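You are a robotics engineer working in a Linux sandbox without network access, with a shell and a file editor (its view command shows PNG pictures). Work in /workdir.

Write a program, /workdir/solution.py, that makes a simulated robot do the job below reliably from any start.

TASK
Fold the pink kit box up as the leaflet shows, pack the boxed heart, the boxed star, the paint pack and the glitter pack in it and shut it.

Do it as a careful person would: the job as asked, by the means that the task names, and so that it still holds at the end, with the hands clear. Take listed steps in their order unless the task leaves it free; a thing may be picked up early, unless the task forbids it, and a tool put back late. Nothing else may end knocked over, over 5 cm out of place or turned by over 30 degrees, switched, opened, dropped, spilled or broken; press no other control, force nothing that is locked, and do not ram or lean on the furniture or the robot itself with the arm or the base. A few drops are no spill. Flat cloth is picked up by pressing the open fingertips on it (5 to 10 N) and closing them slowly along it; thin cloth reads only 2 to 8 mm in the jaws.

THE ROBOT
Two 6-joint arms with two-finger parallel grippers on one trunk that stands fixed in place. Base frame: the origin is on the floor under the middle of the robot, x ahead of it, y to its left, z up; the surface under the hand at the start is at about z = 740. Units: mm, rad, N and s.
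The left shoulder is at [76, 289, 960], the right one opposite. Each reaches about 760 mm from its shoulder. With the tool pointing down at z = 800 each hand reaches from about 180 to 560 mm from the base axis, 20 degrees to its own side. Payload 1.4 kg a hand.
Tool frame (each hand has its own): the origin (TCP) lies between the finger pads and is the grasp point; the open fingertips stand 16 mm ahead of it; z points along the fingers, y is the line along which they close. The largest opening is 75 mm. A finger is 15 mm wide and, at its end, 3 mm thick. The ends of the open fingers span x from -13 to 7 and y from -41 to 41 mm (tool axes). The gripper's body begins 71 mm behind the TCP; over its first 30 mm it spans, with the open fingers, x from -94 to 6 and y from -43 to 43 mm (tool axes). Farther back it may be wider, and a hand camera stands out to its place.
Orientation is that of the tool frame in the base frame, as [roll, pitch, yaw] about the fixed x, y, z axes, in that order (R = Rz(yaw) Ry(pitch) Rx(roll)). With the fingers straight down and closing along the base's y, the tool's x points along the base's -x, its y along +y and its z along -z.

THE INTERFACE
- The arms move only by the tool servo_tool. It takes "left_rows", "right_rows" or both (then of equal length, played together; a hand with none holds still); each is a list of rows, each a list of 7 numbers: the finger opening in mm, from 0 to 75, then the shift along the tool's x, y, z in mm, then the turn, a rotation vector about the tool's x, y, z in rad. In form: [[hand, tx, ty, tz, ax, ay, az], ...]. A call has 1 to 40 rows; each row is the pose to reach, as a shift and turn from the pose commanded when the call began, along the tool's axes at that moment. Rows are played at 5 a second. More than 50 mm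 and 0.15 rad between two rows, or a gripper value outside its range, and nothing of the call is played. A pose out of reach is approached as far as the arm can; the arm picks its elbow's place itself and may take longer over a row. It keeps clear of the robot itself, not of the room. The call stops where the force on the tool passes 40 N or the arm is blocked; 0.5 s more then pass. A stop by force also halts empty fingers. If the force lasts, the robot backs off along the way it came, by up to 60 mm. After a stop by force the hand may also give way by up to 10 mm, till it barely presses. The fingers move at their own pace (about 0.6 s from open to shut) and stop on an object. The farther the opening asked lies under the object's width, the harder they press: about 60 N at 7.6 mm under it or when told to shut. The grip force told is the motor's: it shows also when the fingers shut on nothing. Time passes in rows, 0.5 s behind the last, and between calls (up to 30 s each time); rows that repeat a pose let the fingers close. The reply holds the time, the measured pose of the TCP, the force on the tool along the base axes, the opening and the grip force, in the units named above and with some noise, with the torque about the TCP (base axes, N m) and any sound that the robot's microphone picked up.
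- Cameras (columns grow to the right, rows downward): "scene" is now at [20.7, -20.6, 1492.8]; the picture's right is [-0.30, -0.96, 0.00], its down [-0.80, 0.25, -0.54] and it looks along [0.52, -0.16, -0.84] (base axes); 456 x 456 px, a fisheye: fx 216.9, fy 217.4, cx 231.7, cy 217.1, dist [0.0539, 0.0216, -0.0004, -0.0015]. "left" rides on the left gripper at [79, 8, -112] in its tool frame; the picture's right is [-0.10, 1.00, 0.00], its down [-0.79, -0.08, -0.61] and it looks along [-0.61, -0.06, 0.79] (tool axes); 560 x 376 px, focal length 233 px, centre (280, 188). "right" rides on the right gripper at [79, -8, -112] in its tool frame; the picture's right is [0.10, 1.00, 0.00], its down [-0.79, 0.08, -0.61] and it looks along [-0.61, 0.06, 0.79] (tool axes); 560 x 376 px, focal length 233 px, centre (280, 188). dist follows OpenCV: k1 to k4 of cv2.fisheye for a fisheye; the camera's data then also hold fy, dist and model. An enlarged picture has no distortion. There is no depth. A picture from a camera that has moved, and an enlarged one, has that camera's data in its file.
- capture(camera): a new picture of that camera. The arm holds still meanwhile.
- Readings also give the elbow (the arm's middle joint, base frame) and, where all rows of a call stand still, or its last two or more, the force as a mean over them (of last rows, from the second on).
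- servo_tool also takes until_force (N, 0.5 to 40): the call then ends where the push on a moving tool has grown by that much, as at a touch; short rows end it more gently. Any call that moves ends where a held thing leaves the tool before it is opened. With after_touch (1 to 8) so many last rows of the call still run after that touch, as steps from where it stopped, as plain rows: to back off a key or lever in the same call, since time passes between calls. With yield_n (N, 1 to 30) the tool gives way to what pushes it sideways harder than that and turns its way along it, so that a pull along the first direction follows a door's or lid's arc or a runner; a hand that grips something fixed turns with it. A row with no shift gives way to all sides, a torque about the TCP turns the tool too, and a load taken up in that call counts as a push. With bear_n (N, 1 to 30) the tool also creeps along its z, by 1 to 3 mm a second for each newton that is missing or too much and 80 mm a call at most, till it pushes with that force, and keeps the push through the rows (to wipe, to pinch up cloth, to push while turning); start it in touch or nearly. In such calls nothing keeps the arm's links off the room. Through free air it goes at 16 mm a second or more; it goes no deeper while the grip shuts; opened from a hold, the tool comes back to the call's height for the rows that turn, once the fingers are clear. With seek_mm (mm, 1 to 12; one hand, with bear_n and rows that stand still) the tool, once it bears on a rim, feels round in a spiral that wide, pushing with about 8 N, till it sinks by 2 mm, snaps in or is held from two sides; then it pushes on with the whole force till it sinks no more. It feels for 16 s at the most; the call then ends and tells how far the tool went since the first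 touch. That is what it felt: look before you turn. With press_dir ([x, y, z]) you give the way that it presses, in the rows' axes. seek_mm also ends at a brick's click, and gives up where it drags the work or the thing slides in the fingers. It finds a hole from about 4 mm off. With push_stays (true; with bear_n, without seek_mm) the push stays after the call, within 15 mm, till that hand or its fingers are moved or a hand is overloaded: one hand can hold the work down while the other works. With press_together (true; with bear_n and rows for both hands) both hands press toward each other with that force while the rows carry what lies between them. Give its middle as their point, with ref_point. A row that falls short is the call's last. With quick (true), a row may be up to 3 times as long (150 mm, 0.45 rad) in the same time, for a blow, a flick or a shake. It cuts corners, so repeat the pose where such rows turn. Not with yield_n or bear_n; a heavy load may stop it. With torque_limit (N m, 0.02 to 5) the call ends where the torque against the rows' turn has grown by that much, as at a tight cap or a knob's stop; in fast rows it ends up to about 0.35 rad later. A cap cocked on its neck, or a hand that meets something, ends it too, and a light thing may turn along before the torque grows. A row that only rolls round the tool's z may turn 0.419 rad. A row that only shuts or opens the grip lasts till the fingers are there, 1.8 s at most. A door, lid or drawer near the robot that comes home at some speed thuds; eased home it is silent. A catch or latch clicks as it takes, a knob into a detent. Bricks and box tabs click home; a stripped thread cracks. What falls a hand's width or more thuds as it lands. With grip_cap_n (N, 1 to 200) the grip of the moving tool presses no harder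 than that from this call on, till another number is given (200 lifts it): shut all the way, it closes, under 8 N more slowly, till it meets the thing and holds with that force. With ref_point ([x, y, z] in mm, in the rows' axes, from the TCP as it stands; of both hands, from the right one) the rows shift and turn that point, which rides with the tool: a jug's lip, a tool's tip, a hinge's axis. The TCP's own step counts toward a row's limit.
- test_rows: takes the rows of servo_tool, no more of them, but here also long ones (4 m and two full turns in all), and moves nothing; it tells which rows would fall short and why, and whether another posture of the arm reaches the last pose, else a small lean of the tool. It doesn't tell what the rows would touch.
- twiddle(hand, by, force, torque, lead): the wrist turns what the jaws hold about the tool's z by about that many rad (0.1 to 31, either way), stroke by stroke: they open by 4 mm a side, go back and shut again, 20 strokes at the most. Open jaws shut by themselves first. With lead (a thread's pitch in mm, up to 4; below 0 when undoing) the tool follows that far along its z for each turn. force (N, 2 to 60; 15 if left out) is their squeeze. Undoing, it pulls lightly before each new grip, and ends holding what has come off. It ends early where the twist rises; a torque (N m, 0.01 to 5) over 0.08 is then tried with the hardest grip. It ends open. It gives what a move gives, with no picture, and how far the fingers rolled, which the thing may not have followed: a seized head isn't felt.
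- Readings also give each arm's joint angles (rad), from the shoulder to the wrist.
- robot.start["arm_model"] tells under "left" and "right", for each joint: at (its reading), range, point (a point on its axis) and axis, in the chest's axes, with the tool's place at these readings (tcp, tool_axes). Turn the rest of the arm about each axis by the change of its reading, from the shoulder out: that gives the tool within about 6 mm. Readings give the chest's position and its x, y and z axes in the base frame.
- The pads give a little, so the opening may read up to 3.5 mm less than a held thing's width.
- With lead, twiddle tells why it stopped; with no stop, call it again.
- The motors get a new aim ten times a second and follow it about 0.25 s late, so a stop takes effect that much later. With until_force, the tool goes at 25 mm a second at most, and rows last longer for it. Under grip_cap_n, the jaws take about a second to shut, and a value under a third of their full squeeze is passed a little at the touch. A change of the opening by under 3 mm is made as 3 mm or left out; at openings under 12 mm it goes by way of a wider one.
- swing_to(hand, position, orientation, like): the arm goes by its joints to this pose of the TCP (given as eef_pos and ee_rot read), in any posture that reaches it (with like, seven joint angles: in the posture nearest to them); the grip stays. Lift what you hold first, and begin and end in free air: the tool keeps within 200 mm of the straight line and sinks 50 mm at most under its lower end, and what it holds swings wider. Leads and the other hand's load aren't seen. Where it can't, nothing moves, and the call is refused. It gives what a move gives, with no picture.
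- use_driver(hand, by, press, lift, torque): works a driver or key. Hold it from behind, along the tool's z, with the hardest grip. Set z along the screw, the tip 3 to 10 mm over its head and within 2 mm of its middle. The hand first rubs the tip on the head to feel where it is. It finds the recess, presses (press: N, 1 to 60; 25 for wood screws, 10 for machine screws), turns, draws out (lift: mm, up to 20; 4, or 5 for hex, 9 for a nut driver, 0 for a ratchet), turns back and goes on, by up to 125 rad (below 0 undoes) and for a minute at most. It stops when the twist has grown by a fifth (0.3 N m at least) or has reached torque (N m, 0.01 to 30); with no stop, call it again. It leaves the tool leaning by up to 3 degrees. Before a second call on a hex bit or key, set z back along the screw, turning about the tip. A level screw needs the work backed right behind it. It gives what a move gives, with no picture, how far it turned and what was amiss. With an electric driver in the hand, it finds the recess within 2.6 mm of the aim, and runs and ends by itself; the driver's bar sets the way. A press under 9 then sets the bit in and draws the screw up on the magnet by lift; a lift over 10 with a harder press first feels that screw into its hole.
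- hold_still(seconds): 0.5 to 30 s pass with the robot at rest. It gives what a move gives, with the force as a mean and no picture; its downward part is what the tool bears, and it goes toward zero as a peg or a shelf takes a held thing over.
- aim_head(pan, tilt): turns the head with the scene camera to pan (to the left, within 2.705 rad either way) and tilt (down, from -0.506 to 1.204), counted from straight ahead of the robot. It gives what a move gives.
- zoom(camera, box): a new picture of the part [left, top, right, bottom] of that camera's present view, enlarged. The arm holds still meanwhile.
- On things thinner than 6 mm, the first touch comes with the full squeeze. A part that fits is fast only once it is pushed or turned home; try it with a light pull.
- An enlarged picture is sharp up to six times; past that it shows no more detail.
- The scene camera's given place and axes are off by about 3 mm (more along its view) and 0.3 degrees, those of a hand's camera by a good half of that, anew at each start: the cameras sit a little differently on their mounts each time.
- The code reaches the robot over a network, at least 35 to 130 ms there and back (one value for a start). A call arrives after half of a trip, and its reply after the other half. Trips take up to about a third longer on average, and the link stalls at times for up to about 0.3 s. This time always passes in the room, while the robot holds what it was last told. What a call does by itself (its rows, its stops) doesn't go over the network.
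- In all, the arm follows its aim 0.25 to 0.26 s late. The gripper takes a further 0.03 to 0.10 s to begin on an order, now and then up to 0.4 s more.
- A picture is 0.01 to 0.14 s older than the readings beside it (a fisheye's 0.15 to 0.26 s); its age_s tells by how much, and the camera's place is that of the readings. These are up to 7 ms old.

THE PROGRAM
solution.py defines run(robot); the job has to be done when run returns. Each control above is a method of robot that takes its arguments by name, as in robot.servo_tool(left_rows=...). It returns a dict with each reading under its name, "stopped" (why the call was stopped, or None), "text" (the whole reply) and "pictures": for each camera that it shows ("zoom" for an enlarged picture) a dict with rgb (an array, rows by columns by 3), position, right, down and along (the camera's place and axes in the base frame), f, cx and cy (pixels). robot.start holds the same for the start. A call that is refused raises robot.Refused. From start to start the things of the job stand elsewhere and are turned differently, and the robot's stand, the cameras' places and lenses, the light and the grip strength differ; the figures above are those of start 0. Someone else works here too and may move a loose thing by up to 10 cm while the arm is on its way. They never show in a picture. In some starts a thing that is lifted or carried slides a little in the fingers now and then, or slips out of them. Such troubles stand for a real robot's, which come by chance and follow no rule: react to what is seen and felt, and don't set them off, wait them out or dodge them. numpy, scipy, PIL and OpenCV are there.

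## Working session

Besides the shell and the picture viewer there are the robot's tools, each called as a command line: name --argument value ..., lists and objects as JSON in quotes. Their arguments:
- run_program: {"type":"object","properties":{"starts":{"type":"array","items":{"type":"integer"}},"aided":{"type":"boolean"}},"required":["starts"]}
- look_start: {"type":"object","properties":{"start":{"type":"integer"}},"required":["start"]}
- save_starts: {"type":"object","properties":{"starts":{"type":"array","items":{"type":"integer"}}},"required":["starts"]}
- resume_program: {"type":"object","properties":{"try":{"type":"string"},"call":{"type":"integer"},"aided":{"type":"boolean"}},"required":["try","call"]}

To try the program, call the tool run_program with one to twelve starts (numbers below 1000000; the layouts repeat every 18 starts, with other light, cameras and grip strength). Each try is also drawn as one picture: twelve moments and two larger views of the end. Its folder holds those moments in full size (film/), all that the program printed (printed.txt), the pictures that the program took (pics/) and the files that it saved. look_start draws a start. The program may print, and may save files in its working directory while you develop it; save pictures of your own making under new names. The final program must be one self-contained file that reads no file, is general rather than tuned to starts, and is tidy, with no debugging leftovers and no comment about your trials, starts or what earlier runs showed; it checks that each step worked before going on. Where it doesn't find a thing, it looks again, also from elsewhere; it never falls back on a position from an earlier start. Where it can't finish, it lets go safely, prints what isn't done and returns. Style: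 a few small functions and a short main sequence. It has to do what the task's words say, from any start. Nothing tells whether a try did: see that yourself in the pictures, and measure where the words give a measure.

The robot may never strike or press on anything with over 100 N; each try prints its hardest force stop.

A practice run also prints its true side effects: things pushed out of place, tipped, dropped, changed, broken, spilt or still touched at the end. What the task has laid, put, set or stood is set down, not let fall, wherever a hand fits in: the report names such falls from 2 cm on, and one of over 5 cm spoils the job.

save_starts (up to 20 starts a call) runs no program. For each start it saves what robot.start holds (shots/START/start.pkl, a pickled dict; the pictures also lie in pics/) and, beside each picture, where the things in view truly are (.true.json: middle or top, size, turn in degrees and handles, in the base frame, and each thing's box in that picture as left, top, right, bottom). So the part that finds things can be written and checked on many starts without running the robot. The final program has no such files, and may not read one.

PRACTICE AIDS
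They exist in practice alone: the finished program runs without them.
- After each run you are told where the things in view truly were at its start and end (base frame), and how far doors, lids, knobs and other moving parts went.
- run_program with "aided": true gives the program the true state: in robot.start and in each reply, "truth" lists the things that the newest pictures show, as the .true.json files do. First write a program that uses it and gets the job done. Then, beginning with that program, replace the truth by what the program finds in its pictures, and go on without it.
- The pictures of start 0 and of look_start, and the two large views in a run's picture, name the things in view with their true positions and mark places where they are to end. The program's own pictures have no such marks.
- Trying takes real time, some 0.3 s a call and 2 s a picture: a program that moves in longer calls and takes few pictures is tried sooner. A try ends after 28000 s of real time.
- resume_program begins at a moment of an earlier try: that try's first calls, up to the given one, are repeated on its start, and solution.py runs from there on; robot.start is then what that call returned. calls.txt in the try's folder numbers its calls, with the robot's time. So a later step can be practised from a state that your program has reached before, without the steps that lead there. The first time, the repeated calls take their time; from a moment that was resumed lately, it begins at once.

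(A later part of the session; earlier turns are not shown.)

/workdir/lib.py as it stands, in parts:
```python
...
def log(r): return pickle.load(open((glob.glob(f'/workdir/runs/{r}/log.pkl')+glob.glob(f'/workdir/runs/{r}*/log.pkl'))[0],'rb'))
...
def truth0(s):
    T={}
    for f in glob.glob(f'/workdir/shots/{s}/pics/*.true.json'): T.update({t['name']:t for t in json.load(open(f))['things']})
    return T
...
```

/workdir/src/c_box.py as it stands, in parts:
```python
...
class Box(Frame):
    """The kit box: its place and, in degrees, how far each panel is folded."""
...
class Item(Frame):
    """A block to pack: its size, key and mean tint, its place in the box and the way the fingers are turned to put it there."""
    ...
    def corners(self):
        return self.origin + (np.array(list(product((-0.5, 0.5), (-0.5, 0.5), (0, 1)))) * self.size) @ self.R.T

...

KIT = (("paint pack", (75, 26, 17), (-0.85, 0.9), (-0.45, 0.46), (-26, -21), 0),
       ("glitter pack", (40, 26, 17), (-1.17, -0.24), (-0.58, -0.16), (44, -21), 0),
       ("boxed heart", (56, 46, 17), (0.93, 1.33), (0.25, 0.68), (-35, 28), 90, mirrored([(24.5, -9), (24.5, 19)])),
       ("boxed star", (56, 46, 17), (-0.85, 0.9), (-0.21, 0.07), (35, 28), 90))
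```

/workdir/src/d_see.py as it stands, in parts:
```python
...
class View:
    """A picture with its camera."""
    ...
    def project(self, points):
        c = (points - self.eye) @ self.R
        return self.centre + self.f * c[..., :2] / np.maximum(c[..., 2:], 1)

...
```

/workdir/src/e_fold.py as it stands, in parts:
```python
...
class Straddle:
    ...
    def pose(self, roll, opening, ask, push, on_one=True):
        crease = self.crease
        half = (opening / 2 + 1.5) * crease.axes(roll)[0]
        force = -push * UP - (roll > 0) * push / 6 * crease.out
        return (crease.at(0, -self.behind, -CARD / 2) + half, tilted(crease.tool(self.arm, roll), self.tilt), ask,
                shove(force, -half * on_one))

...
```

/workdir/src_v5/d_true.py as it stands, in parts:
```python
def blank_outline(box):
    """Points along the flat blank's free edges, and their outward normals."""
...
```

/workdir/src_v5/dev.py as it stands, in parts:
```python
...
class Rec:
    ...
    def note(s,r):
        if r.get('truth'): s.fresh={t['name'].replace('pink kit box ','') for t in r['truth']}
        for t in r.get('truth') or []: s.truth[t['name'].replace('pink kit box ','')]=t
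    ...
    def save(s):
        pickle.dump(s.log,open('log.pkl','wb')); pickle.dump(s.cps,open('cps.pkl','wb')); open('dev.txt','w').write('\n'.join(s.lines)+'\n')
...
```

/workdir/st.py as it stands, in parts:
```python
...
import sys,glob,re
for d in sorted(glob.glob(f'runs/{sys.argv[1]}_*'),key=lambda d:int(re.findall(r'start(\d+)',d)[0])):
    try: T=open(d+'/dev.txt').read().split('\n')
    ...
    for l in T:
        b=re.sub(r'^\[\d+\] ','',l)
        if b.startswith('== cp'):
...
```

```bash
cd /workdir; sed -n '/cp aside/,$p' runs/048_start30/dev.txt | cut -c1-170 | tail -32; echo ------; sed -n '1,/cp sides/p' runs/048_start35/dev.txt | cut -c1-190 | sed -n '20,75p'
```

```text
[147] look [475.4  78.6 266.3] q0.96 err [ 0.4 -1.4 -0.7] LS 17/18
[147] pry ('side', -1) 26 left tilt 0 [-86.5 -18.    1.3]
[150]    landed l aim [-97.7 -18.    4. ] is [-95.8 -15.5   9.7] F [-4.2 -2.2 29.4] o 73.6
[151]    rolled l aim [-80.3 -18.   19.3] is [-85.3 -17.6  26.2] F [-1.4  5.4 21.9] o 45.6
[152] roll: box [475  72 741] -93 t0 | LS=63 RS=79
[156] look [476.4  66.9 267.2] q0.96 err [ 1.4 -1.1  0.2] LS 30/33
[156] pry ('side', -1) 26 left tilt 0 [-86.5 -18.    1.3]
[159]    landed l aim [-97.7 -18.    4. ] is [-94.6 -15.2  10. ] F [-4.5 -0.9 28. ] o 73.6
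[160]    rolled l aim [-80.3 -18.   19.3] is [-74.7 -17.9  22.6] F [-2.1 -0.1 22.8] o 40.6
[161] roll: box [475  68 741] -93 t0 | LS=98 RS=79
[165] look [476.9  66.9 267.4] q0.96 err [ 1.9 -1.1  0.4] LS 47/48
[165] pry ('side', -1) 43 left tilt 0 [-86.5 -18.    1.3]
[168]    landed l aim [-90.1 -18.    4. ] is [-85.9 -13.5  10. ] F [-3.5 -0.9 26.8] o 74.0
[169]    rolled l aim [-63.9 -18.    9.1] is [-61.5 -16.6  15.9] F [ 0.1  2.1 24.3] o 22.4
[170] roll: box [475  68 741] -93 t0 | LS=138 RS=79 LF=-6 LB=-6
[175] look [476.6  66.1 267.2] q0.96 err [ 1.6 -1.9  0.2] LS 82/83
[175] == cp sides t=604
[175] carry left -1 13
[177]   grip 2.2
[179] Traceback (most recent call last):
  File "solution.py", line 1322, in run
  File "solution.py", line 1348, in experiment
  File "solution.py", line 1334, in s_turned
  File "solution.py", line 1187, in fetch
  File "solution.py", line 1180, in achieve
  File "solution.py", line 1189, in <lambda>
  File "solution.py", line 534, in look
  File "solution.py", line 293, in park
  File "solution.py", line 204, in path
<run_path>.Failed: the left hand does not reach [473.  -0. 850.]

[179] t=628
------
[88] aside boxed star [603.5 281.8] -> [520. 300.] 0
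[90] take boxed star left 46.0 tilt 15 [528.7 293.7] [-74.7  11.9] 8 strain 0
[92] !! moving the boxed star aside the boxed star is gone
[98] aside boxed star [603.6 281.8] -> [520. 300.] 0
[100] take boxed star left 46.0 tilt 15 [568.4 287.4] [-35.2   5.5] 0 strain 0
[102] take boxed star left 46.0 tilt 15 [647.6 280.9] [79.2 -6.5] -90 strain 138
[104] !! moving the boxed star aside the boxed star is gone
[110] aside boxed star [603.5 281.9] -> [520. 300.] 0
[112] take boxed star left 46.0 tilt 15 [536.  294.4] [-67.5  12.6] 2 strain 0
[114] take boxed star left 46.0 tilt 15 [645.1 283.1] [109.1 -11.3] 0 strain 99
[116] !! moving the boxed star aside the boxed star is gone
[122] aside boxed star [603.6 281.8] -> [520. 300.] 0
[124] take boxed star left 46.0 tilt 15 [536.2 294.6] [-67.3  12.8] 2 strain 0
[126] take boxed star left 46.0 tilt 15 [641.2 283.9] [105.  -10.7] -1 strain 85
[128] take boxed star left 46.0 tilt 28 [599.8 284. ] [-41.4   0. ] -1 strain 1
[131]     l aim [-1.3 -1.8  0.8] is [0.1 0.8 5.3] F [ 1.3 -0.   1. ] o 74.9
[132]   grip 44.7 [-0.   0.   2.4]
[135]    laid l aim [-1.2  1.5 -1.9] is [0.2 0.1 3.6] F [ 0.2 -0.5  1.3] o 44.7
[141] look [426.6  74.5 263.2] q0.95 err [ 0.6 -1.5  0.2]
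[141] == cp aside t=369
[141] pry ('side', 1) 0 left tilt 0 [86.5  0.   1.3]
[144]    landed l aim [101.5  -1.2   0.9] is [101.3  -1.6   8.9] F [-4.  -2.4 22. ] o 73.6
[145]   bite 64.5 68.4
[146]   ! stopped in row 5 (left hand): the arm was blocked (hand on something outside); the commanded pose is now the measured one
[146] !! folding the side a move was stopped: stopped in row 5 (left hand): the arm was blocked (hand on something outside); the commanded pose is now the measured one
[152] look [426.6  74.  262.9] q0.95 err [ 0.6 -1.  -0.1] RS 6/?
[152] pry ('side', 1) 0 left tilt 0 [86.5  0.   1.3]
[155]    landed l aim [99.  -4.1  0.9] is [ 96.7 -11.    8.4] F [-3.9 -5.4 20.2] o 74.6
[158]   bite 54.5 59.8
[159]    rolled l aim [94.  -0.  16.4] is [101.2  -8.3  21.7] F [ 4.1 -2.5 17.7] o 42.9
[160] roll: box [427  79 741] -97 t0 | RS=35
[164] look [428.1  78.5 262.7] q0.96 err [ 1.1 -1.5 -0.3] RS 18/?
[164] pry ('side', 1) 26 left tilt 0 [86.5  0.   1.3]
[167]    landed l aim [97.7 -0.   4. ] is [94.9  0.7 10.3] F [ 3.5  1.1 26.6] o 74.4
[168]    rolled l aim [80.3 -0.  19.3] is [86.4  4.9 24.6] F [ 2.   0.3 18.4] o 45.0
[169] roll: box [430  93 741] -97 t0 | RS=56
[173] look [431.3  95.5 262.3] q0.96 err [ 0.3 -2.5 -0.7] RS 30/?
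[173] pry ('side', 1) 26 left tilt 0 [86.5 -0.   1.3]
[176]    landed l aim [97.7 -0.   4. ] is [95.5  0.9 11. ] F [ 4.4  0.9 28.6] o 73.8
[177]    rolled l aim [80.3 -0.  19.3] is [81.8  3.5 23.8] F [ 1.  -0.3 19.9] o 41.6
[178] roll: box [431  98 741] -97 t0 | RS=93
[182] look [431.6  95.5 262.4] q0.96 err [ 0.6 -2.5 -0.6] RS 49/?
[182] pry ('side', 1) 43 left tilt 0 [86.5  0.   1.3]
[185]    landed l aim [90.1 -0.   4. ] is [86.6  1.1 10.6] F [ 4.2  1.8 26.9] o 74.4
[186]    rolled l aim [63.9 -0.   9.1] is [63.4  2.9 15.9] F [ 0.2  0.6 20.3] o 22.6
[187] roll: box [431  98 741] -97 t0 | RS=138 RF=-7 RB=-7
[192] look [431.1  96.  262.2] q0.96 err [ 0.1 -2.  -0.8] RS 84/?
[192] pry ('side', -1) 0 left tilt 0 [-86.5  -0.    1.3]
[195]    landed l aim [-100.8   -1.7    0.9] is [-103.6    1.6    6.2] F [ 0.   2.8 20.7] o 74.1
[197]   bite 59.5 65.0
[198]    rolled l aim [-90.8  -0.   17.5] is [-95.6   0.1  26.3] F [-4.5  0.2 28.1] o 58.2
[199] roll: box [432 103 741] -98 t0 | LS=49 RS=82
[203] look [432.1 101.  262. ] q0.96 err [ 0.1 -2.   0. ] LS 29/25
[203] pry ('side', -1) 26 left tilt 0 [-86.5   0.    1.3]
[206]    landed l aim [-97.7  -0.    4. ] is [-95.2  -1.3   9.9] F [-4.5  1.1 28.9] o 74.1
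[207]    rolled l aim [-80.3   0.   19.3] is [-75.4  -1.8  22.3] F [-3.5 -1.8 23.7] o 40.8
```

```bash
cd /workdir; python3 - <<'E'
from lib import *
for s in range(18):
    s2=[k for k in range(100,140) if k%18==s][0]
    T=truth0(s2); b=T['pink kit box']
    print(s,s2,'box',np.round(b['centre'][:2]),round(b['yaw']),*[(k[:9].replace('boxed ',''),*np.round(T[k]['centre'][:2]).astype(int).tolist()) for k in('paint pack','glitter pack','boxed heart','boxed star') if k in T])
E
grep -h "passed its limit\|blocked\|held thing" runs/048_*/dev.txt | wc -l; for d in runs/048_*; do echo $d; grep -B3 -A1 "! stopped" $d/dev.txt | grep -o "pry .* tilt [-0-9]*\|! stopped in row [0-9]* ([a-z]* hand): the [a-z]* [a-z]*\|^\[[0-9]*\] ear\|press\|tip " | tr '\n' ';' | sed 's/! stopped in //g; s/ hand//g; s/the force on/F/g'; echo; done
```

```text
0 108 box [411.   4.] 71 ('paint pac', 509, -190) ('glitter p', 289, -423) ('hea', 322, 235) ('sta', 510, 234)
1 109 box [414. -51.] 54 ('paint pac', 433, -296) ('glitter p', 567, -229) ('hea', 556, 202) ('sta', 399, 227)
2 110 box [438. -60.] -93 ('paint pac', 323, -294) ('glitter p', 513, -271) ('hea', 400, 140) ('sta', 581, 243)
3 111 box [470.  31.] -100 ('paint pac', 374, -143) ('glitter p', 480, -254) ('hea', 357, 209) ('sta', 522, 324)
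4 112 box [358.  -7.] -111 ('paint pac', 323, -271) ('glitter p', 476, -257) ('hea', 407, 271) ('sta', 493, 189)
5 113 box [397.   1.] -113 ('paint pac', 404, -342) ('glitter p', 447, -269) ('hea', 320, 213) ('sta', 518, 233)
6 114 box [460. -73.] -88 ('paint pac', 542, -310) ('glitter p', 516, -237) ('hea', 310, 177) ('sta', 546, 181)
7 115 box [349.   5.] -72 ('paint pac', 495, -176) ('glitter p', 409, -179) ('hea', 342, 224) ('sta', 548, 237)
8 116 box [373.   9.] -87 ('paint pac', 297, -260) ('glitter p', 399, -236) ('hea', 361, 209) ('sta', 572, 210)
9 117 box [346. -91.] -84 ('paint pac', 273, -337) ('glitter p', 379, -300) ('hea', 474, 109) ('sta', 569, 127)
10 100 box [293.  33.] -98 ('paint pac', 313, -188) ('glitter p', 545, -152) ('hea', 428, 360) ('sta', 472, 228)
11 101 box [408.  -2.] -127 ('paint pac', 491, -351) ('glitter p', 348, -369) ('hea', 246, 257) ('sta', 471, 282)
12 102 box [466.  39.] -89 ('paint pac', 328, -167) ('glitter p', 511, -140) ('hea', 454, 389) ('sta', 502, 263)
13 103 box [391. 108.] 120 ('paint pac', 283, -165) ('glitter p', 544, -48) ('hea', 399, 367) ('sta', 584, 266)
14 104 box [401.  88.] 73 ('paint pac', 361, -163) ('glitter p', 506, -153) ('hea', 306, 333) ('sta', 457, 259)
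15 105 box [451. 178.] -69 ('paint pac', 322, -116) ('glitter p', 491, -28) ('hea', 317, 328) ('sta', 529, 428)
16 106 box [409.  42.] -105 ('paint pac', 598, -223) ('glitter p', 496, -169) ('hea', 553, 237) ('sta', 434, 252)
17 107 box [426.  76.] -97 ('paint pac', 332, -235) ('glitter p', 459, -212) ('hea', 515, 393) ('sta', 603, 285)
44
runs/048_start1
pry ('side', 1) 0 left tilt 0;row 21 (left): F;pry ('side', 1) 43 right tilt 0;row 8 (right): F;row 2 (left): the held thing;row 2 (left): the held thing;
runs/048_start15

runs/048_start20

runs/048_start22

runs/048_start23
pry ('wing', 1) 0 right tilt 0;row 3 (right): F;row 6 (right): F;row 6 (right): F;
runs/048_start24
pry ('side', 1) 26 right tilt 0;row 22 (right): F;pry ('side', 1) 26 right tilt 0;row 22 (right): F;row 1 (right): F;pry ('side', -1) 26 right tilt 10;row 3 (right): the arm was;pry ('side', -1) 26 right tilt 10;row 22 (right): the held thing;
runs/048_start25
press;row 11 (right): F;[204] ear;pry ('wing', 1) 0 right tilt 0;row 3 (right): F;row 6 (right): F;
runs/048_start28
row 11 (left): the held thing;pry ('wing', 1) 0 right tilt 0;row 3 (right): F;row 6 (right): F;row 6 (right): F;row 6 (right): F;row 6 (right): F;row 6 (right): F;pry ('wing', 1) 0 right tilt 0;row 3 (right): F;row 6 (right): F;row 6 (right): F;
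runs/048_start30

runs/048_start31
pry ('side', -1) 26 left tilt 0;row 22 (left): the held thing;pry ('wing', 1) 0 right tilt 0;row 3 (right): F;row 6 (right): F;row 6 (right): F;row 5 (right): the held thing;
runs/048_start32
pry flap 0 right tilt 0;row 3 (right): F;row 6 (right): F;row 6 (right): F;row 6 (right): F;row 6 (right): F;row 6 (right): F;pry flap 0 right tilt 0;row 3 (right): F;
runs/048_start35
pry ('side', 1) 0 left tilt 0;row 5 (left): the arm was;row 9 (left): the held thing;row 2 (left): the held thing;
```

```bash
cd /workdir; cat lg2.py lg3.py sheet.py; grep -A22 "cp front" runs/048_start28/dev.txt | cut -c1-150; echo; grep -A16 "cp front" runs/048_start20/dev.txt | cut -c1-150; echo; grep -A12 "cp btip" runs/048_start31/dev.txt | cut -c1-170
```

```text
"""lg2.py run a b side -> readings + truth of folds"""
import sys,glob,pickle,numpy as np
np.set_printoptions(precision=1,suppress=True,linewidth=200)
L=pickle.load(open(glob.glob(f'runs/{sys.argv[1]}/log.pkl')[0],'rb')); a,b=int(sys.argv[2]),int(sys.argv[3]); s=sys.argv[4]
S={'left side':'LS','right side':'RS','left front ear':'LF','right front ear':'RF','left back ear':'LB','right back ear':'RB','front wall':'FW','wall top':'WT','inner wall':'IW','back wall':'BW','lid':'LID','left lid wing':'LW','right lid wing':'RW','lid flap':'FL'}
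W=sys.argv[5].split(',') if len(sys.argv)>5 else list(S.values())
for n,k,r in L[1:]:
    if a<=r['n']<=b:
        T={t['name'].replace('pink kit box ',''):t for t in r.get('truth') or []}
        tr=' '.join('%s%.0f'%(S[x],T[x]['now']) for x in S if x in T and S[x] in W)
        if 'pink kit box' in T: tr+=' box %s'%np.array(T['pink kit box']['centre'])
        rows=k.get(s+'_rows')
        print(r['n'],n,{a:b for a,b in k.items() if 'rows' not in a and a not in('box','like','position','orientation')},(len(rows),np.array(rows[-1][:4])) if rows else '',
          *(['t%.1f'%r['time_s'],np.array(r[s+'_eef_pos']),'F',np.array(r[s+'_force']),'o',r[s+'_opening'],'g',r[s+'_grip_force']] if s+'_force' in r else []),tr,(r.get('stopped') or '')[:60],'CLICK' if 'click' in r['text'] else '')
"""lg3.py run a b side item -> readings + item truth in box frame"""
from lib import *
import sys
L=log(sys.argv[1]); a,b=int(sys.argv[2]),int(sys.argv[3]); s=sys.argv[4]; B=None
for n,k,r in L[1:]:
    T={t['name']:t for t in r.get('truth') or []}
    if 'pink kit box' in T: B=Frame(*T['pink kit box']['centre'][:2],T['pink kit box']['yaw'])
    if a<=r['n']<=b:
        rows=k.get(s+'_rows')
        print(r['n'],n[:5],len(rows) if rows else '',*([B.local(np.array(r[s+'_eef_pos'])),'F',np.array(r[s+'_force'])@B.R,'o',r[s+'_opening']] if s+'_force' in r else []),
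          *['%s %s y%d t%d'%(x[:9],B.local(np.array(t['centre'])).astype(int),wrap(t['yaw']-B.yaw,180),t['tilt']) for x,t in T.items() if any(w in x for w in sys.argv[5].split(','))],(r.get('stopped') or '')[:60])
"""sheet.py run first last [cols] [px] [crop] -> v/s.png of the logged pictures"""
import sys,glob,pickle
from PIL import Image,ImageDraw
d=(glob.glob(f'runs/{sys.argv[1]}')+glob.glob(f'runs/{sys.argv[1]}*'))[0]; a=[int(x) for x in sys.argv[3:]]+[None]*4
L=pickle.load(open(d+'/log.pkl','rb'))
want=[int(x) for x in sys.argv[2].split(',')]
fs=[(r['n'],k,p['rgb']) for n,_,r in L[1:] for k,p in r.get('pictures',{}).items() if (r['n'] in want if len(want)>1 else want[0]<=r['n']<=a[0])]
c=a[1] or 4; px=a[2] or 400; m=a[3] or 0
W=Image.new('RGB',(c*px,-(-len(fs)//c)*px))
for i,(n,k,f) in enumerate(fs):
    im=Image.fromarray(f[m:len(f)-m,m:f.shape[1]-m]); im=im.resize((px,px*im.height//im.width),Image.LANCZOS); ImageDraw.Draw(im).text((3,3),f'{n} {k}',fill='yellow'); W.paste(im,(i%c*px,i//c*px))
W.save('v/s.png'); print(len(fs))
[285] == cp front t=1011
[285] pry ('wing', 1) 0 right tilt 0 [ 83.  177.    1.3]
[288]    landed r aim [ 90.9 177.4   0.9] is [ 87.8 175.2   4.6] F [-0.8  0.3 21.4] o 74.2
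[289]   ! stopped in row 3 (right hand): the force on the tool passed its limit at 40 N (the readings are from after the stop); the commanded pose is 
[290]   ! stopped in row 6 (right hand): the force on the tool passed its limit at 40 N (the readings are from after the stop); the commanded pose is 
[291]   ! stopped in row 6 (right hand): the force on the tool passed its limit at 40 N (the readings are from after the stop); the commanded pose is 
[292]   ! stopped in row 6 (right hand): the force on the tool passed its limit at 40 N (the readings are from after the stop); the commanded pose is 
[293]   ! stopped in row 6 (right hand): the force on the tool passed its limit at 40 N (the readings are from after the stop); the commanded pose is 
[294]   ! stopped in row 6 (right hand): the force on the tool passed its limit at 40 N (the readings are from after the stop); the commanded pose is 
[294] !! folding the wing a move was stopped: stopped in row 6 (right hand): the force on the tool passed its limit at 40 N (the readings are from aft
[300] look [383.2   0.  181.1] q0.97 err [ 0.2 -3.   0.1] RW -7/2
[300] pry ('wing', 1) 0 right tilt 0 [ 83.  177.    1.3]
[303]    landed r aim [ 90.3 178.2   0.9] is [ 86.8 174.7   5. ] F [ 0.   0.1 20. ] o 75.1
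[304]   ! stopped in row 3 (right hand): the force on the tool passed its limit at 40 N (the readings are from after the stop); the commanded pose is 
[305]   ! stopped in row 6 (right hand): the force on the tool passed its limit at 40 N (the readings are from after the stop); the commanded pose is 
[306]   ! stopped in row 6 (right hand): the force on the tool passed its limit at 40 N (the readings are from after the stop); the commanded pose is 
[307]   bite 55.0 62.6
[308]    rolled r aim [ 79.2 177.   16.9] is [ 87.1 183.8  22. ] F [ 3.6  0.4 25.9] o 52.2
[309] roll: box [377   3 742] -179 t0 | LS=89 RS=89 LF~90 RF=90 LB=85 RB=86 FW~89 WT~89 IW~90 RW=57
[315] look [378.2  -0.5 181.1] q0.97 err [ 1.2 -3.5  0.1] RW 22/25
[315] pry ('wing', 1) 26 right tilt 0 [ 83.  177.    1.3]
[318]    landed r aim [ 85.6 177.    4. ] is [ 83.1 176.9   6.9] F [ 5.1 -0.2 27.9] o 73.7
[319]    rolled r aim [ 70. 177.  16.] is [ 69.9 180.3  18.4] F [ 5.9 -0.2 25.6] o 42.9

[292] == cp front t=1065
[292] pry ('wing', 1) 0 right tilt 0 [ 83.  177.    1.3]
[295]    landed r aim [ 90.6 179.4   0.9] is [ 89.4 175.6   3.4] F [ 4.4  1.3 20.5] o 74.9
[296]   bite 55.0 70.3
[297]    rolled r aim [ 75.2 177.   17.2] is [ 80.  180.6  18.5] F [ 5.6  1.4 24.2] o 49.4
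[298] roll: box [380   7 742] 178 t0 | LS=89 RS=89 LF~90 RF=90 LB=86 RB=86 FW~89 WT~89 IW~90
[302] look [380.2   7.2 178. ] q0.96 err [ 0.2  0.2 -0. ] RW 2/1
[302] pry ('wing', 1) 0 right tilt 0 [ 83.  177.    1.3]
[305]    landed r aim [ 89.  178.2   0.9] is [ 88.1 174.6   3.5] F [ 3.4  0.4 19.9] o 73.7
[306]   bite 55.0 68.4
[307]    rolled r aim [ 76.1 177.   17.2] is [ 78.7 179.8  19. ] F [ 4.2  0.7 26.6] o 48.7
[308] roll: box [377   7 742] 178 t0 | LS=89 RS=89 LF~90 RF=90 LB=86 RB=86 FW~89 WT~89 IW~90
[312] look [377.    7.5 178. ] q0.96 err [ 0.   0.5 -0. ] RW 2/0
[312] pry ('wing', 1) 0 right tilt 0 [ 83.  177.    1.3]
[315]    landed r aim [ 89.  178.4   0.9] is [ 86.7 173.5   3.5] F [ 3.7 -1.4 20.3] o 74.4
[316]   bite 55.0 68.2
[317]    rolled r aim [ 76.2 177.   17.2] is [ 76.  179.1  17.7] F [ 6.1  1.6 23.7] o 47.8

[369] == cp btip t=1358
[370] look [369.2   0.  177.5] q0.95 err [2.2 3.  0.5]
[370] packed? paint pack False [ 55.4 364.8   8. ]
[374] take paint pack right 26.0 tilt 5 [ 298.6 -361.4] [-1.8 -2.9] 0 strain 0
[377]     r aim [-1.4  0.8  2.2] is [-0.3  0.6  4.2] F [-0.4 -0.8  0.4] o 56.0
[378]   grip 25.6 [-0.6  0.   3.4]
[380]   ! stopped in row 5 (right hand): the held thing left the tool; the commanded pose is now the measured one
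[385]    stuck r aim [-2.5 -0.   7.3] is [ 0.6  1.5 22. ] F [-0.5 -2.3  5.6] o 0.0
[385] !! packing the paint pack something is in the item's way
[391] look [368.8   0.2 177.9] q0.89 err [1.8 3.2 0.9]
[391] packed? paint pack True [-26.7 -16.7  11. ]
[392] look [369.    0.5 177.9] q0.89 err [2.  3.5 0.9]
[392] packed? glitter pack False [-144.2  357.5    8. ]
```

```bash
cd /workdir; python3 sheet.py 048_start35 87,90,92,100,102,128 0 3 460; ls runs/048_start35/pics | head -5
```

```text
6
000_left.json
000_left.png
000_right.json
000_right.png
000_scene.json
```

View /workdir/v/s.png

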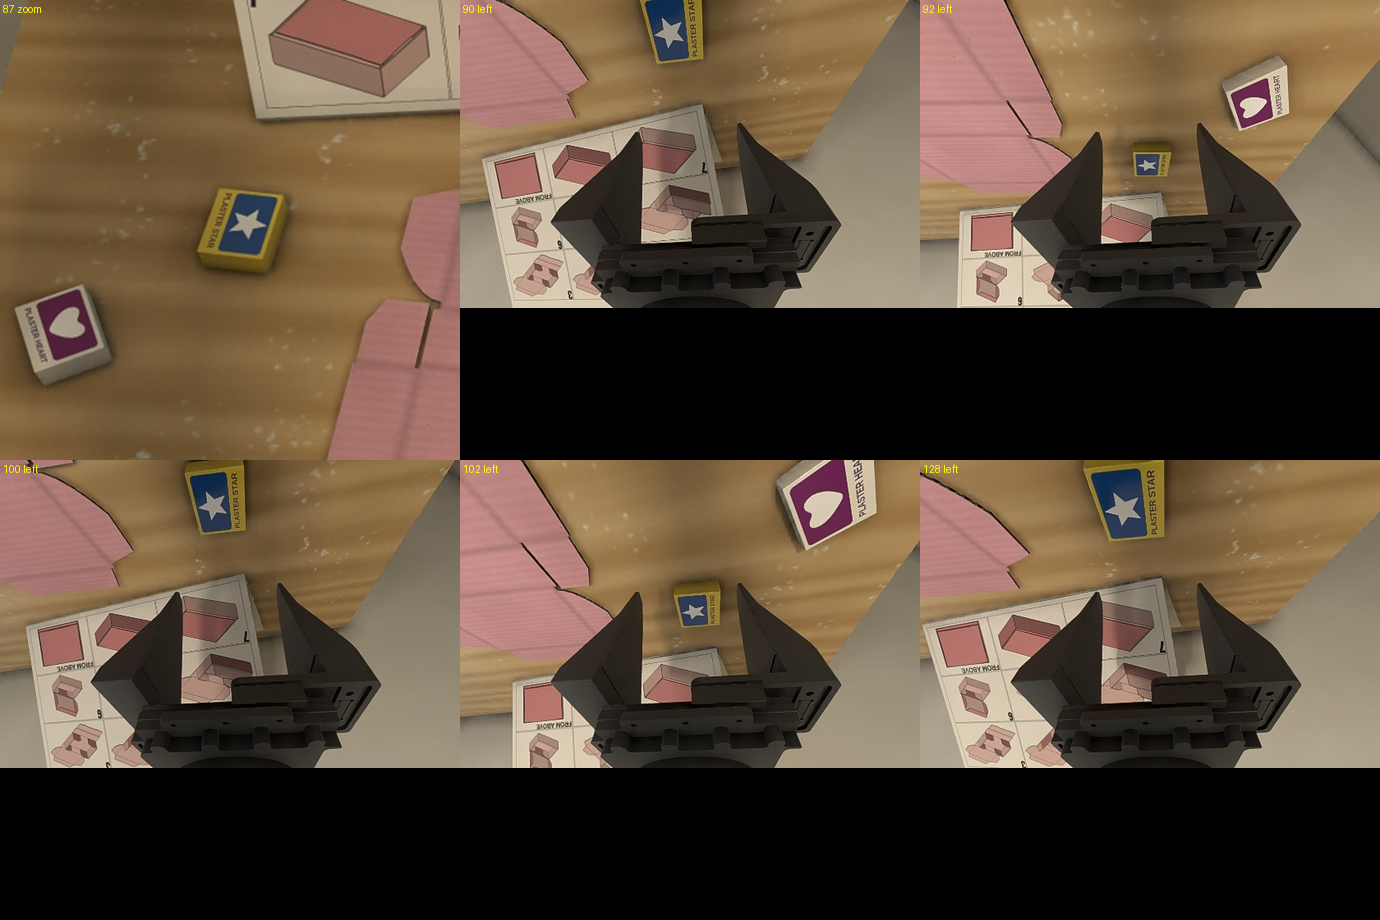

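```bash
cd /workdir; python3 lg3.py 048_start31 377 392 right paint; cat runs/048_start31/printed.txt | head -20; ls runs/048_start31; python3 lg2.py 048_start28 286 295 right RW; python3 lg2.py 048_start20 294 298 right RW
```

```text
377 servo 3 [ 50.  364.1  17.7] F [0.4 0.8 0.4] o 56.0 paint pac [ 50 362   7] y3 t0 
378 servo 3 [ 50.6 363.9  16.8] F [-0.5  0.6  0.8] o 25.6 paint pac [ 50 363   7] y3 t0 
379 servo 20 [-26.3 -20.3 113.9] F [ 5.   4.6 -1.4] o 25.2 paint pac [-26 -19 100] y1 t0 
380 servo 5 [-28.8 -21.3  79.7] F [-2.4 -2.3 -1.2] o 20.4 paint pac [-27 -20  10] y0 t0 stopped in row 5 (right hand): the held thing left the tool;
381 servo 2 [-28.2 -21.6  77.9] F [-2.  -2.1  0.8] o 0.0 paint pac [-27 -20  10] y0 t0 
382 servo 2 [-28.4 -21.9  70.4] F [ 3.5  3.1 -0.3] o 0.0 paint pac [-27 -20  10] y0 t0 
383 servo 2 [-28.2 -22.1  53.3] F [-1.4 -1.   1.5] o 0.0 paint pac [-27 -20  10] y0 t0 
384 servo 2 [-28.2 -22.4  43.5] F [-0.5 -0.4  0.6] o 0.0 paint pac [-27 -20  10] y0 t0 
385 servo 2 [-28.2 -22.9  36.8] F [0.5 2.3 5.6] o 0.0 paint pac [-27 -20  10] y0 t0 
386 servo  [-28.2 -23.   37. ] F [-1.2 -0.6  4.3] o 0.0 paint pac [-27 -20  10] y0 t0 
387 servo 4 [-28.9 -23.2  39.3] F [ 1.3  1.2 -0.6] o 20.0 paint pac [-27 -20  10] y0 t0 
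388 servo 16 [ 65.3 355.1 253.2] F [ 2.5 -0.2 -1.6] o 20.0 paint pac [-27 -20  10] y0 t0 
389 swing  [ 65.1 355.6 253.2] F [ 0.9  0.1 -1. ] o 20.0 paint pac [-27 -20  10] y0 t0 
390 swing  [ 65.  355.3 253.2] F [-0.5 -0.2 -1.3] o 20.0 paint pac [-27 -20  10] y0 t0 
391 zoom  paint pac [-27 -20  10] y0 t0 
392 zoom  paint pac [-27 -20  10] y0 t0 
Trouble while packing the paint pack: something is in the item's way.
calls.txt
cps.pkl
dev.txt
film
film.png
log.pkl
pics
printed.txt
solution.py
286 servo_tool {'grip_cap_n': 13} (15, array([ 74.5,  -4.5, 179.5, 203. ])) t679.4 [ 293.2 -165.3  798.3] F [0.4 1.3 2.5] o 74.5 g 0.0 RW0 box [386.   4. 742.]  
287 servo_tool {} (2, array([74.5,  0.5,  0.7, 10. ])) t680.4 [ 292.4 -165.1  787.5] F [0.6 0.1 1.3] o 74.5 g 0.1 RW0 box [386.   4. 742.]  
288 servo_tool {} (10, array([74.5,  5. , 28.9, 49.6])) t683.0 [ 287.7 -165.3  755.6] F [ 0.8 -0.3 21.4] o 74.2 g 0.1 RW0 box [386.   4. 742.]  
289 servo_tool {} (3, array([55., -0., -0., -0.])) t684.7 [ 289.4 -167.4  757.8] F [ 0.3  0.2 -0.2] o 67.0 g 0.0 RW0 box [383.   4. 742.] stopped in row 3 (right hand): the force on the tool passed  
290 servo_tool {} (6, array([55. ,  2.1, 26.4, 22.9])) t686.7 [ 287.7 -168.8  757.7] F [ 0.1 -0.3 -0.7] o 70.2 g 0.1 RW1 box [382.   4. 742.] stopped in row 6 (right hand): the force on the tool passed  
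291 servo_tool {} (6, array([55. ,  0.6, 24.7, 23. ])) t688.6 [ 287.7 -169.3  757.6] F [0.  0.  0.4] o 71.0 g 0.1 RW1 box [382.   4. 742.] stopped in row 6 (right hand): the force on the tool passed  
292 servo_tool {} (6, array([55. ,  0.1, 24.7, 22.9])) t690.5 [ 287.3 -170.3  757.6] F [ 1.2 -0.8  0.7] o 71.0 g 0.0 RW1 box [381.   3. 742.] stopped in row 6 (right hand): the force on the tool passed  
293 servo_tool {} (6, array([55. , -1. , 24.2, 22.9])) t692.6 [ 287.1 -171.7  757.6] F [ 0.  -0.4 -0.6] o 71.0 g 0.1 RW1 box [380.   3. 742.] stopped in row 6 (right hand): the force on the tool passed  
294 servo_tool {} (6, array([55. , -2.5, 24. , 23. ])) t694.6 [ 286.8 -172.8  757.9] F [0.6 0.2 0.7] o 69.0 g 0.0 RW1 box [379.   3. 742.] stopped in row 6 (right hand): the force on the tool passed  
295 servo_tool {'grip_cap_n': 200}  t696.3 [ 286.6 -172.1  757.5] F [-0.5  0.2  1.1] o 69.0 g 0.1 RW1 box [379.   3. 742.]  
294 servo_tool {} (2, array([74.5,  0.3,  0.5, 10.2])) t706.3 [ 285.4 -155.3  786.1] F [0.  0.4 1. ] o 74.9 g 0.0 RW0 box [382.   6. 742.]  
295 servo_tool {} (10, array([74.5,  6.4, 26. , 50.3])) t709.0 [ 280.7 -158.   753.9] F [-4.4 -1.2 20.5] o 74.9 g 0.0 RW0 box [382.   6. 742.]  
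296 servo_tool {} (3, array([55.,  0.,  0.,  0.])) t715.0 [ 281.1 -158.   753.8] F [-3.6  0.7 20.6] o 70.3 g 8.1 RW0 box [380.   7. 742.]  
297 servo_tool {} (23, array([  51. ,  -24.9, -101.7,   18.8])) t720.4 [ 305.2 -160.5  763.6] F [-5.6 -1.2 24.2] o 49.4 g 0.0 RW1 box [380.   7. 742.]  
298 zoom {'camera': 'scene'}  RW1 box [380.   7. 742.]  
```

```bash
cd /workdir; cat > t20.py <<'E'
"""pry statistics: t20.py run"""
import sys,glob,re,collections
S=collections.defaultdict(list)
for d in sorted(glob.glob(f'runs/{sys.argv[1]}_*')):
    T=[re.sub(r'^\[\d+\] ','',l) for l in open(d+'/dev.txt')]; cur=None
    for l in T:
        m=re.match(r"pry (.*) (\d+) (left|right) tilt (-?\d+)",l)
        if m: cur=dict(p=m[1].replace("'",'').replace(' ',''),s=int(m[2]),b='',f=0,r='?')
        elif cur is None: continue
        elif 'bite' in l: cur['b']='b%.0f/%.0f'%tuple(map(float,l.split()[1:3]))
        elif '! stopped' in l: cur['f']+=1
        elif l.startswith('look'):
            m=re.search(r'[A-Z]{2} (-?\d+)/(\S+)$',l.strip()); v=m[2] if m[2]!='?' else m[1]
            S[cur['p'],cur['s']].append(v+('('+cur['b']+')' if cur['b'] and len(sys.argv)>2 else '')+'!'*cur['f']); cur=None
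for k in sorted(S): print(k,' '.join(S[k]))
E
python3 t20.py 048 b
cat > t21.py <<'E'
from lib import *
from PIL import Image,ImageDraw
L=log('048_start35'); out=[]
for n,k,r in L[1:]:
    if r['n'] in(90,92,100,102,128):
        v=View(r['pictures']['left']); e0,R0=v.eye,v.R; v.eye,v.R=r['cam']
        t=[t for t in r['truth'] if t['name']=='boxed star'][0]
        print(r['n'],e0,v.eye,v.R[:,2],t['centre'],v.project(np.array(t['centre'])),t.get('box'))
E
python3 t21.py
```

```text
('(side,-1)', 0) 23(b54/61) 12(b64/68) 22(b60/66) 24(b64/67) 23(b60/63) 17(b64/67) 25(b54/55) 19(b60/63) 22(b60/63) 18(b60/63) 15(b60/64) 21(b60/66) 25(b60/65)
('(side,-1)', 26) 34 48 26 32 52 48 46 44 30 23! 30! 32 46 36 48 33 48 20 28! 36 38 50
('(side,-1)', 43) 81 82 82 83 20 80 81 83 80 81 82
('(side,1)', 0) 20(b60/62)! 22(b60/62) 23(b54/60) 24(b60/63) 21(b60/64) 20(b54/58) 22(b54/62) 16(b54/58) 25(b64/67) 24(b60/65) 6(b64/68)! 18(b54/60)
('(side,1)', 26) 22 24 30 31 51 35 33 35 39! 40!! 36 35 46 20 23 32 46 40 40 30 49
('(side,1)', 43) 81! 83 78 83 82 83 80 79 84 82 84
('(wing,-1)', 0) 18(b55/67) 16(b55/67) 32(b55/66) 16(b55/67) 29(b55/65) 19(b55/68) 21(b55/67) 15(b55/66) 21(b55/65) 21(b55/63) 21(b55/68)
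('(wing,-1)', 26) 30 44 54 52 42 30 40 32 47 25 35 51 35 52 33 49 33 56
('(wing,-1)', 43) 99 96 98 98 98 98 96 96 99
('(wing,1)', 0) 26(b55/64) 1(b55/70) 0(b55/68) 0(b55/68) 22(b55/66) 24(b55/61) 25(b55/61)!!! 26(b55/68)!! 2!!!!!! 25(b55/63)!!! 27(b55/66)!!! 26(b55/65) 23(b55/64)
('(wing,1)', 26) 45 43 47 46 50 47 49 52 42
('(wing,1)', 43) 96 94 98 97 97 97 99 98 97
('flap', 0) 23(b56/59) 25(b56/63) 24(b56/60) 25(b56/62) 22(b56/58) 24(b56/61) 26(b56/62) 1!!!!!! 27(b56/64)! 24(b56/61)
('flap', 26) 50 51 51 49 50 50 49 50 51
90 [495.3 299.4 901.5] [493.9 306.2 895.8] [ 0.8 -0.2 -0.6] [603.0, 285.0, 748.0] [279.9 124.2] None
92 [425.  295.2 910.2] [423.1 301.5 906.4] [ 0.8 -0.1 -0.6] [603.0, 285.0, 748.0] [279.  163.9] None
100 [501.3 298.9 920.2] [499.5 306.  914.8] [ 0.8 -0.2 -0.6] [603.0, 285.0, 748.0] [275.2  85.3] None
102 [465.8 302.7 908.8] [464.5 310.  903.5] [ 0.8 -0.2 -0.6] [603.0, 285.0, 748.0] [283.4 138.1] None
128 [518.3 301.1 879.2] [517.1 308.2 875.6] [ 0.9 -0.2 -0.4] [603.0, 285.0, 748.0] [259.7  46.8] None
```

```bash
cd /workdir; cat > t21.py <<'E'
from lib import *
L=log('048_start35'); out=[]
for n,k,r in L[1:]:
    if 89<=r['n']<=92 or 99<=r['n']<=102:
        if 'left_rows' in k: print(r['n'],len(k['left_rows']),r['time_s'],r['left_eef_pos'],r['left_joint angles'],r['left_force'],r['text'].split('\n')[-1][:200]); continue
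        p=r['pictures']['left']; v=View(p)
        t=[t for t in r['truth'] if t['name']=='boxed star'][0]
        print(r['n'],{a:b for a,b in p.items() if a!='rgb'},t,v.project(np.array(t['centre'])))
E
python3 t21.py
```

```text
89 13 133.6 [595.5, 283.3, 812.4] [0.042, 1.323, 0.0, 0.363, 1.236, 1.587, -0.072] [-3.7, -0.3, 0.8] head pan, tilt: [0.0, 1.098]
90 {'position': array([495.3, 299.4, 901.5]), 'right': array([0.2, 1. , 0.1]), 'down': array([ 0.6, -0.2,  0.8]), 'along': array([ 0.8, -0.1, -0.6]), 'f': 233.3, 'cx': 280.0, 'cy': 188.0, 'age_s': 0.03} {'name': 'boxed star', 'centre': [603.0, 285.0, 748.0], 'size': [56.0, 46.0, 17.0], 'yaw': 173.0, 'tilt': 0, 'foot_top_z': [740.0, 757.0]} [279.7 128. ]
91 5 135.9 [530.5, 292.1, 824.4] [0.026, 0.812, 0.0, 1.295, 0.782, 1.604, 0.033] [-1.2, 0.3, 0.3] head pan, tilt: [0.0, 1.098]
92 {'position': array([425. , 295.2, 910.2]), 'right': array([0.1, 1. , 0. ]), 'down': array([ 0.6, -0.1,  0.8]), 'along': array([ 0.8, -0. , -0.6]), 'f': 233.3, 'cx': 280.0, 'cy': 188.0, 'age_s': 0.045} {'name': 'boxed star', 'centre': [603.0, 285.0, 748.0], 'size': [56.0, 46.0, 17.0], 'yaw': 173.0, 'tilt': 0, 'foot_top_z': [740.0, 757.0]} [276.1 169.7]
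99 13 147.8 [603.2, 282.6, 826.7] [0.042, 1.342, 0.0, 0.269, 1.272, 1.585, -0.073] [-2.0, 0.6, 0.8] head pan, tilt: [0.0, 1.098]
100 {'position': array([501.3, 298.9, 920.2]), 'right': array([0.2, 1. , 0.1]), 'down': array([ 0.6, -0.2,  0.8]), 'along': array([ 0.8, -0.1, -0.6]), 'f': 233.3, 'cx': 280.0, 'cy': 188.0, 'age_s': 0.034} {'name': 'boxed star', 'centre': [603.0, 285.0, 748.0], 'size': [56.0, 46.0, 17.0], 'yaw': 173.0, 'tilt': 0, 'foot_top_z': [740.0, 757.0]} [275.1  90.1]
101 4 149.7 [568.5, 286.0, 819.1] [0.038, 1.014, 0.0, 0.944, 0.941, 1.583, -0.084] [-6.9, -0.3, -0.7] head pan, tilt: [0.0, 1.098]
102 {'position': array([465.8, 302.7, 908.8]), 'right': array([0.2, 1. , 0.1]), 'down': array([ 0.6, -0.2,  0.8]), 'along': array([ 0.8, -0.1, -0.6]), 'f': 233.3, 'cx': 280.0, 'cy': 188.0, 'age_s': 0.042} {'name': 'boxed star', 'centre': [603.0, 285.0, 748.0], 'size': [56.0, 46.0, 17.0], 'yaw': 173.0, 'tilt': 0, 'foot_top_z': [740.0, 757.0]} [282.5 143.2]
```

```bash
cd /workdir; cat > t21.py <<'E'
from lib import *
from PIL import Image,ImageDraw
L=log('048_start35'); ims=[]
T=truth0(107); b=T['pink kit box']; box=Box(*b['centre'][:2],b['yaw'])
for n,k,r in L[1:]:
    if r['n'] in(90,92,102,128):
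        p=r['pictures']['left']; v=View(p); v.eye,v.R=r['cam']; im=Image.fromarray(p['rgb']); d=ImageDraw.Draw(im)
        for u in v.project(blank_outline(box)[0]): d.ellipse([*(u-1),*(u+1)],fill='cyan')
        it=Item(*KIT[3]); it.pose.update(x=603,y=285,yaw=173)
        for u in v.project(it.corners()): d.ellipse([*(u-2),*(u+2)],fill='red')
        d.text((3,3),str(r['n'])); ims.append(np.array(im)); print([(t['name'],t['centre']) for t in r['truth'] if 'pink' not in t['name']])
Image.fromarray(np.vstack([np.hstack(ims[:2]),np.hstack(ims[2:])])).save('v/s.png')
E
python3 t21.py
```

```text
[('boxed heart', [515.0, 393.0, 748.0]), ('boxed star', [603.0, 285.0, 748.0]), ('paint pack', [301.0, -360.0, 748.0]), ('glitter pack', [483.0, -359.0, 748.0]), ('leaflet', [819.0, 90.0, 873.0])]
[('boxed heart', [515.0, 393.0, 748.0]), ('boxed star', [603.0, 285.0, 748.0]), ('paint pack', [301.0, -360.0, 748.0]), ('glitter pack', [483.0, -359.0, 748.0])]
[('boxed heart', [515.0, 393.0, 748.0]), ('boxed star', [603.0, 285.0, 748.0]), ('paint pack', [301.0, -360.0, 748.0]), ('glitter pack', [483.0, -359.0, 748.0])]
[('boxed heart', [515.0, 393.0, 748.0]), ('boxed star', [603.0, 285.0, 748.0]), ('paint pack', [301.0, -360.0, 748.0]), ('glitter pack', [483.0, -359.0, 748.0]), ('leaflet', [819.0, 90.0, 873.0])]
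```

View /workdir/v/s.png

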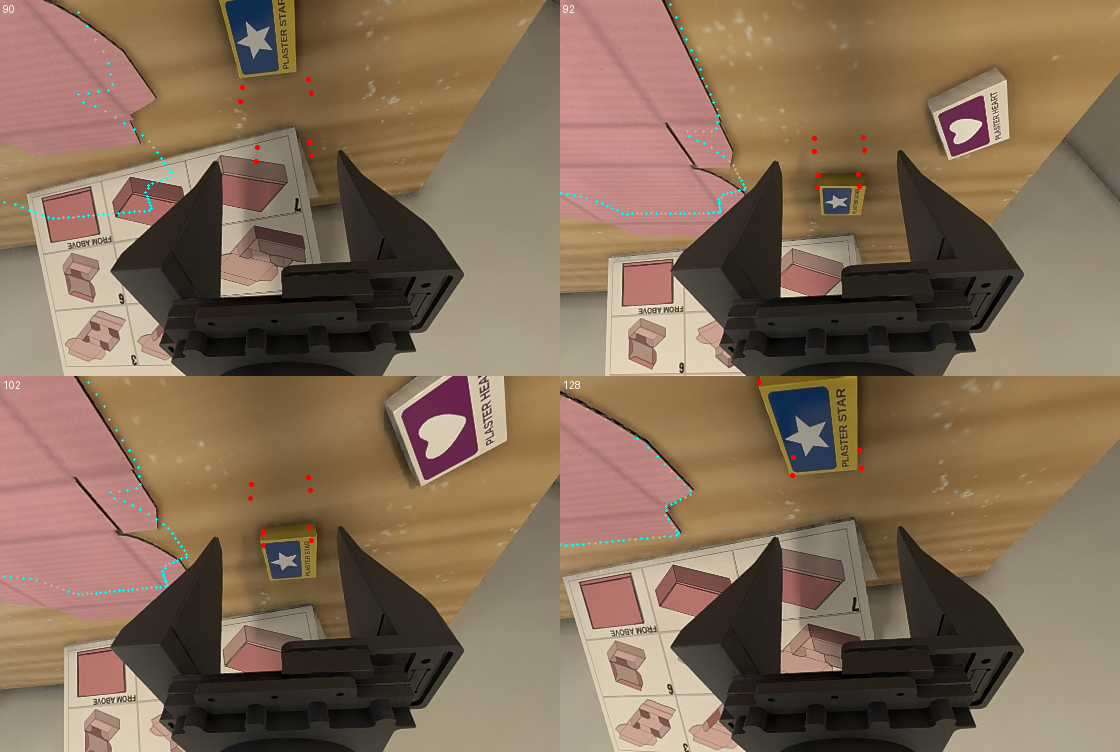

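```bash
cd /workdir; cp solution.py solution_048.py; cat > solution.py <<'E'
import pickle
def run(robot):
    out=[robot.start]
    out.append(robot.capture(camera='left'))
    out.append(robot.capture(camera='left'))
    out.append(robot.hold_still(seconds=0.5))
    out.append(robot.capture(camera='left'))
    out.append(robot.hold_still(seconds=2))
    out.append(robot.capture(camera='left'))
    pickle.dump(out,open('o.pkl','wb'))
    for r in out: print(r.get('time_s'),r.get('left_eef_pos'),r.get('left_joint angles'))
E
sed -n 85,93p runs/048_start35/calls.txt | cut -c1-200
```

```text
85 127.6 s servo_tool
86 127.7 s zoom
87 128.9 s zoom
88 129.4 s zoom
89 133.6 s servo_tool
90 133.8 s capture
91 135.9 s servo_tool
92 136.0 s capture
93 137.6 s servo_tool
```

resume_program --try "048_start35" --call 89

```text
start 35: the program ran to its end; ended at 138 s after 6 calls; force stops 0; side effects: none; picture: runs/049_start35/film.png
truly, at the start (base frame, mm): pink kit box middle [426.0, 76.0, 741.0], turned -97.0 degrees; boxed heart middle [515.0, 393.0, 748.0], turned -154.0 degrees; pink kit box inside top [428.0, 76.0, 743.0], turned -97.0 degrees; boxed star middle [603.0, 285.0, 748.0], turned 173.0 degrees; paint pack middle [332.0, -235.0, 748.0], turned 28.0 degrees; glitter pack middle [459.0, -212.0, 748.0], turned 72.0 degrees; pink kit box right front ear middle [327.0, -23.0, 741.0], turned to -0.0 degrees (shut 90.0, open 0.0); pink kit box left front ear middle [352.0, 194.0, 741.0], turned to -0.0 degrees (shut 90.0, open 0.0); pink kit box right side middle [414.0, -33.0, 741.0], turned to 0.0 degrees (shut 90.0, open 0.0); pink kit box left side middle [439.0, 184.0, 741.0], turned to 0.0 degrees (shut 90.0, open 0.0);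 pink kit box right back ear middle [497.0, -42.0, 741.0], turned to 0.0 degrees (shut 90.0, open 0.0); pink kit box front wall middle [342.0, 85.0, 741.0], turned to -0.0 degrees (shut 90.0, open 0.0); pink kit box wall top middle [317.0, 88.0, 741.0], turned to -0.0 degrees (shut 90.0, open 0.0); pink kit box left back ear middle [522.0, 175.0, 741.0], turned to 0.0 degrees (shut 90.0, open 0.0); pink kit box inner wall middle [291.0, 91.0, 741.0], turned to 0.0 degrees (shut 90.0, open 0.0); pink kit box back wall middle [510.0, 66.0, 741.0], turned to -0.0 degrees (shut 90.0, open 0.0)
truly, at the end (base frame, mm): pink kit box middle [426.0, 76.0, 741.0], turned -97.0 degrees; boxed heart middle [515.0, 393.0, 748.0], turned -154.0 degrees; pink kit box inside top [428.0, 76.0, 743.0], turned -97.0 degrees; boxed star middle [603.0, 285.0, 748.0], turned 173.0 degrees; paint pack middle [301.0, -360.0, 748.0], turned 1.0 degrees; glitter pack middle [483.0, -359.0, 748.0], turned 1.0 degrees; pink kit box left back ear middle [522.0, 175.0, 741.0], turned to 0.0 degrees (shut 90.0, open 0.0); pink kit box left lid wing middle [602.0, 155.0, 741.0], turned to 0.0 degrees (shut 90.0, open 0.0); pink kit box left side middle [439.0, 184.0, 741.0], turned to 0.0 degrees (shut 90.0, open 0.0); pink kit box lid middle [588.0, 57.0, 741.0], turned to -0.0 degrees (shut 90.0, open 0.0); pink kit box back wall middle [510.0, 66.0, 741.0], turned to -0.0 degrees (shut 90.0, open 0.0); pink kit box lid flap middle [662.0, 49.0, 741.0], turned to 0.0 degrees (shut 90.0, open 0.0); pink kit box left front ear middle [352.0, 194.0, 741.0], turned to -0.0 degrees (shut 90.0, open 0.0); leaflet middle [819.0, 90.0, 873.0], turned -86.0 degrees; pink kit box front wall middle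 [342.0, 85.0, 741.0], turned to -0.0 degrees (shut 90.0, open 0.0); pink kit box right lid wing middle [580.0, -41.0, 741.0], turned to 0.0 degrees (shut 90.0, open 0.0)
truly, parts that move: pink kit box right front ear turns from 90 (shut) to 0 (open) degrees: -0 at the start, -0 to -0 on the way, -0 at the end; pink kit box left front ear turns from 90 (shut) to 0 (open) degrees: -0 at the start, -0 to -0 on the way, -0 at the end; pink kit box right side turns from 90 (shut) to 0 (open) degrees: 0 at the start, 0 to 0 on the way, 0 at the end; pink kit box left side turns from 90 (shut) to 0 (open) degrees: 0 at the start, 0 to 0 on the way, 0 at the end; pink kit box right back ear turns from 90 (shut) to 0 (open) degrees: 0 at the start, 0 to 0 on the way, 0 at the end; pink kit box front wall turns from 90 (shut) to 0 (open) degrees: -0 at the start, -0 to -0 on the way, -0 at the end; pink kit box wall top turns from 90 (shut) to 0 (open) degrees: -0 at the start, -0 to -0 on the way, -0 at the end; pink kit box left back ear turns from 90 (shut) to 0 (open) degrees: 0 at the start, 0 to 0 on the way, 0 at the end
133.6 [595.3, 283.4, 812.5] [0.042, 1.323, 0.0, 0.363, 1.236, 1.587, -0.072]
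None None None
None None None
135.1 [599.5, 282.9, 812.7] [0.042, 1.337, 0.0, 0.333, 1.236, 1.587, -0.073]
None None None
137.9 [597.7, 283.1, 810.4] [0.042, 1.337, 0.0, 0.342, 1.236, 1.587, -0.073]
None None None
```

```bash
cd /workdir; python3 - <<'E'
import pickle,numpy as np
from PIL import Image
o=pickle.load(open('runs/049_start35/o.pkl','rb'))
ps=[r['pictures']['left'] for r in o[1:] if r.get('pictures',{}).get('left')]
for p in ps: print(p['position'],p['along'],p['age_s'])
ims=[p['rgb'][::2,::2] for p in ps]
Image.fromarray(np.hstack(ims)).save('v/s.png')
E
```

```text
[495.3 299.4 901.6] [ 0.7512 -0.1232 -0.6485] 0.03
[495.  299.4 898.7] [ 0.748  -0.1228 -0.6522] 0.037
[498.2 299.2 903.6] [ 0.766  -0.1238 -0.6308] 0.033
[497.1 299.1 902.4] [ 0.7612 -0.1236 -0.6365] 0.023
```

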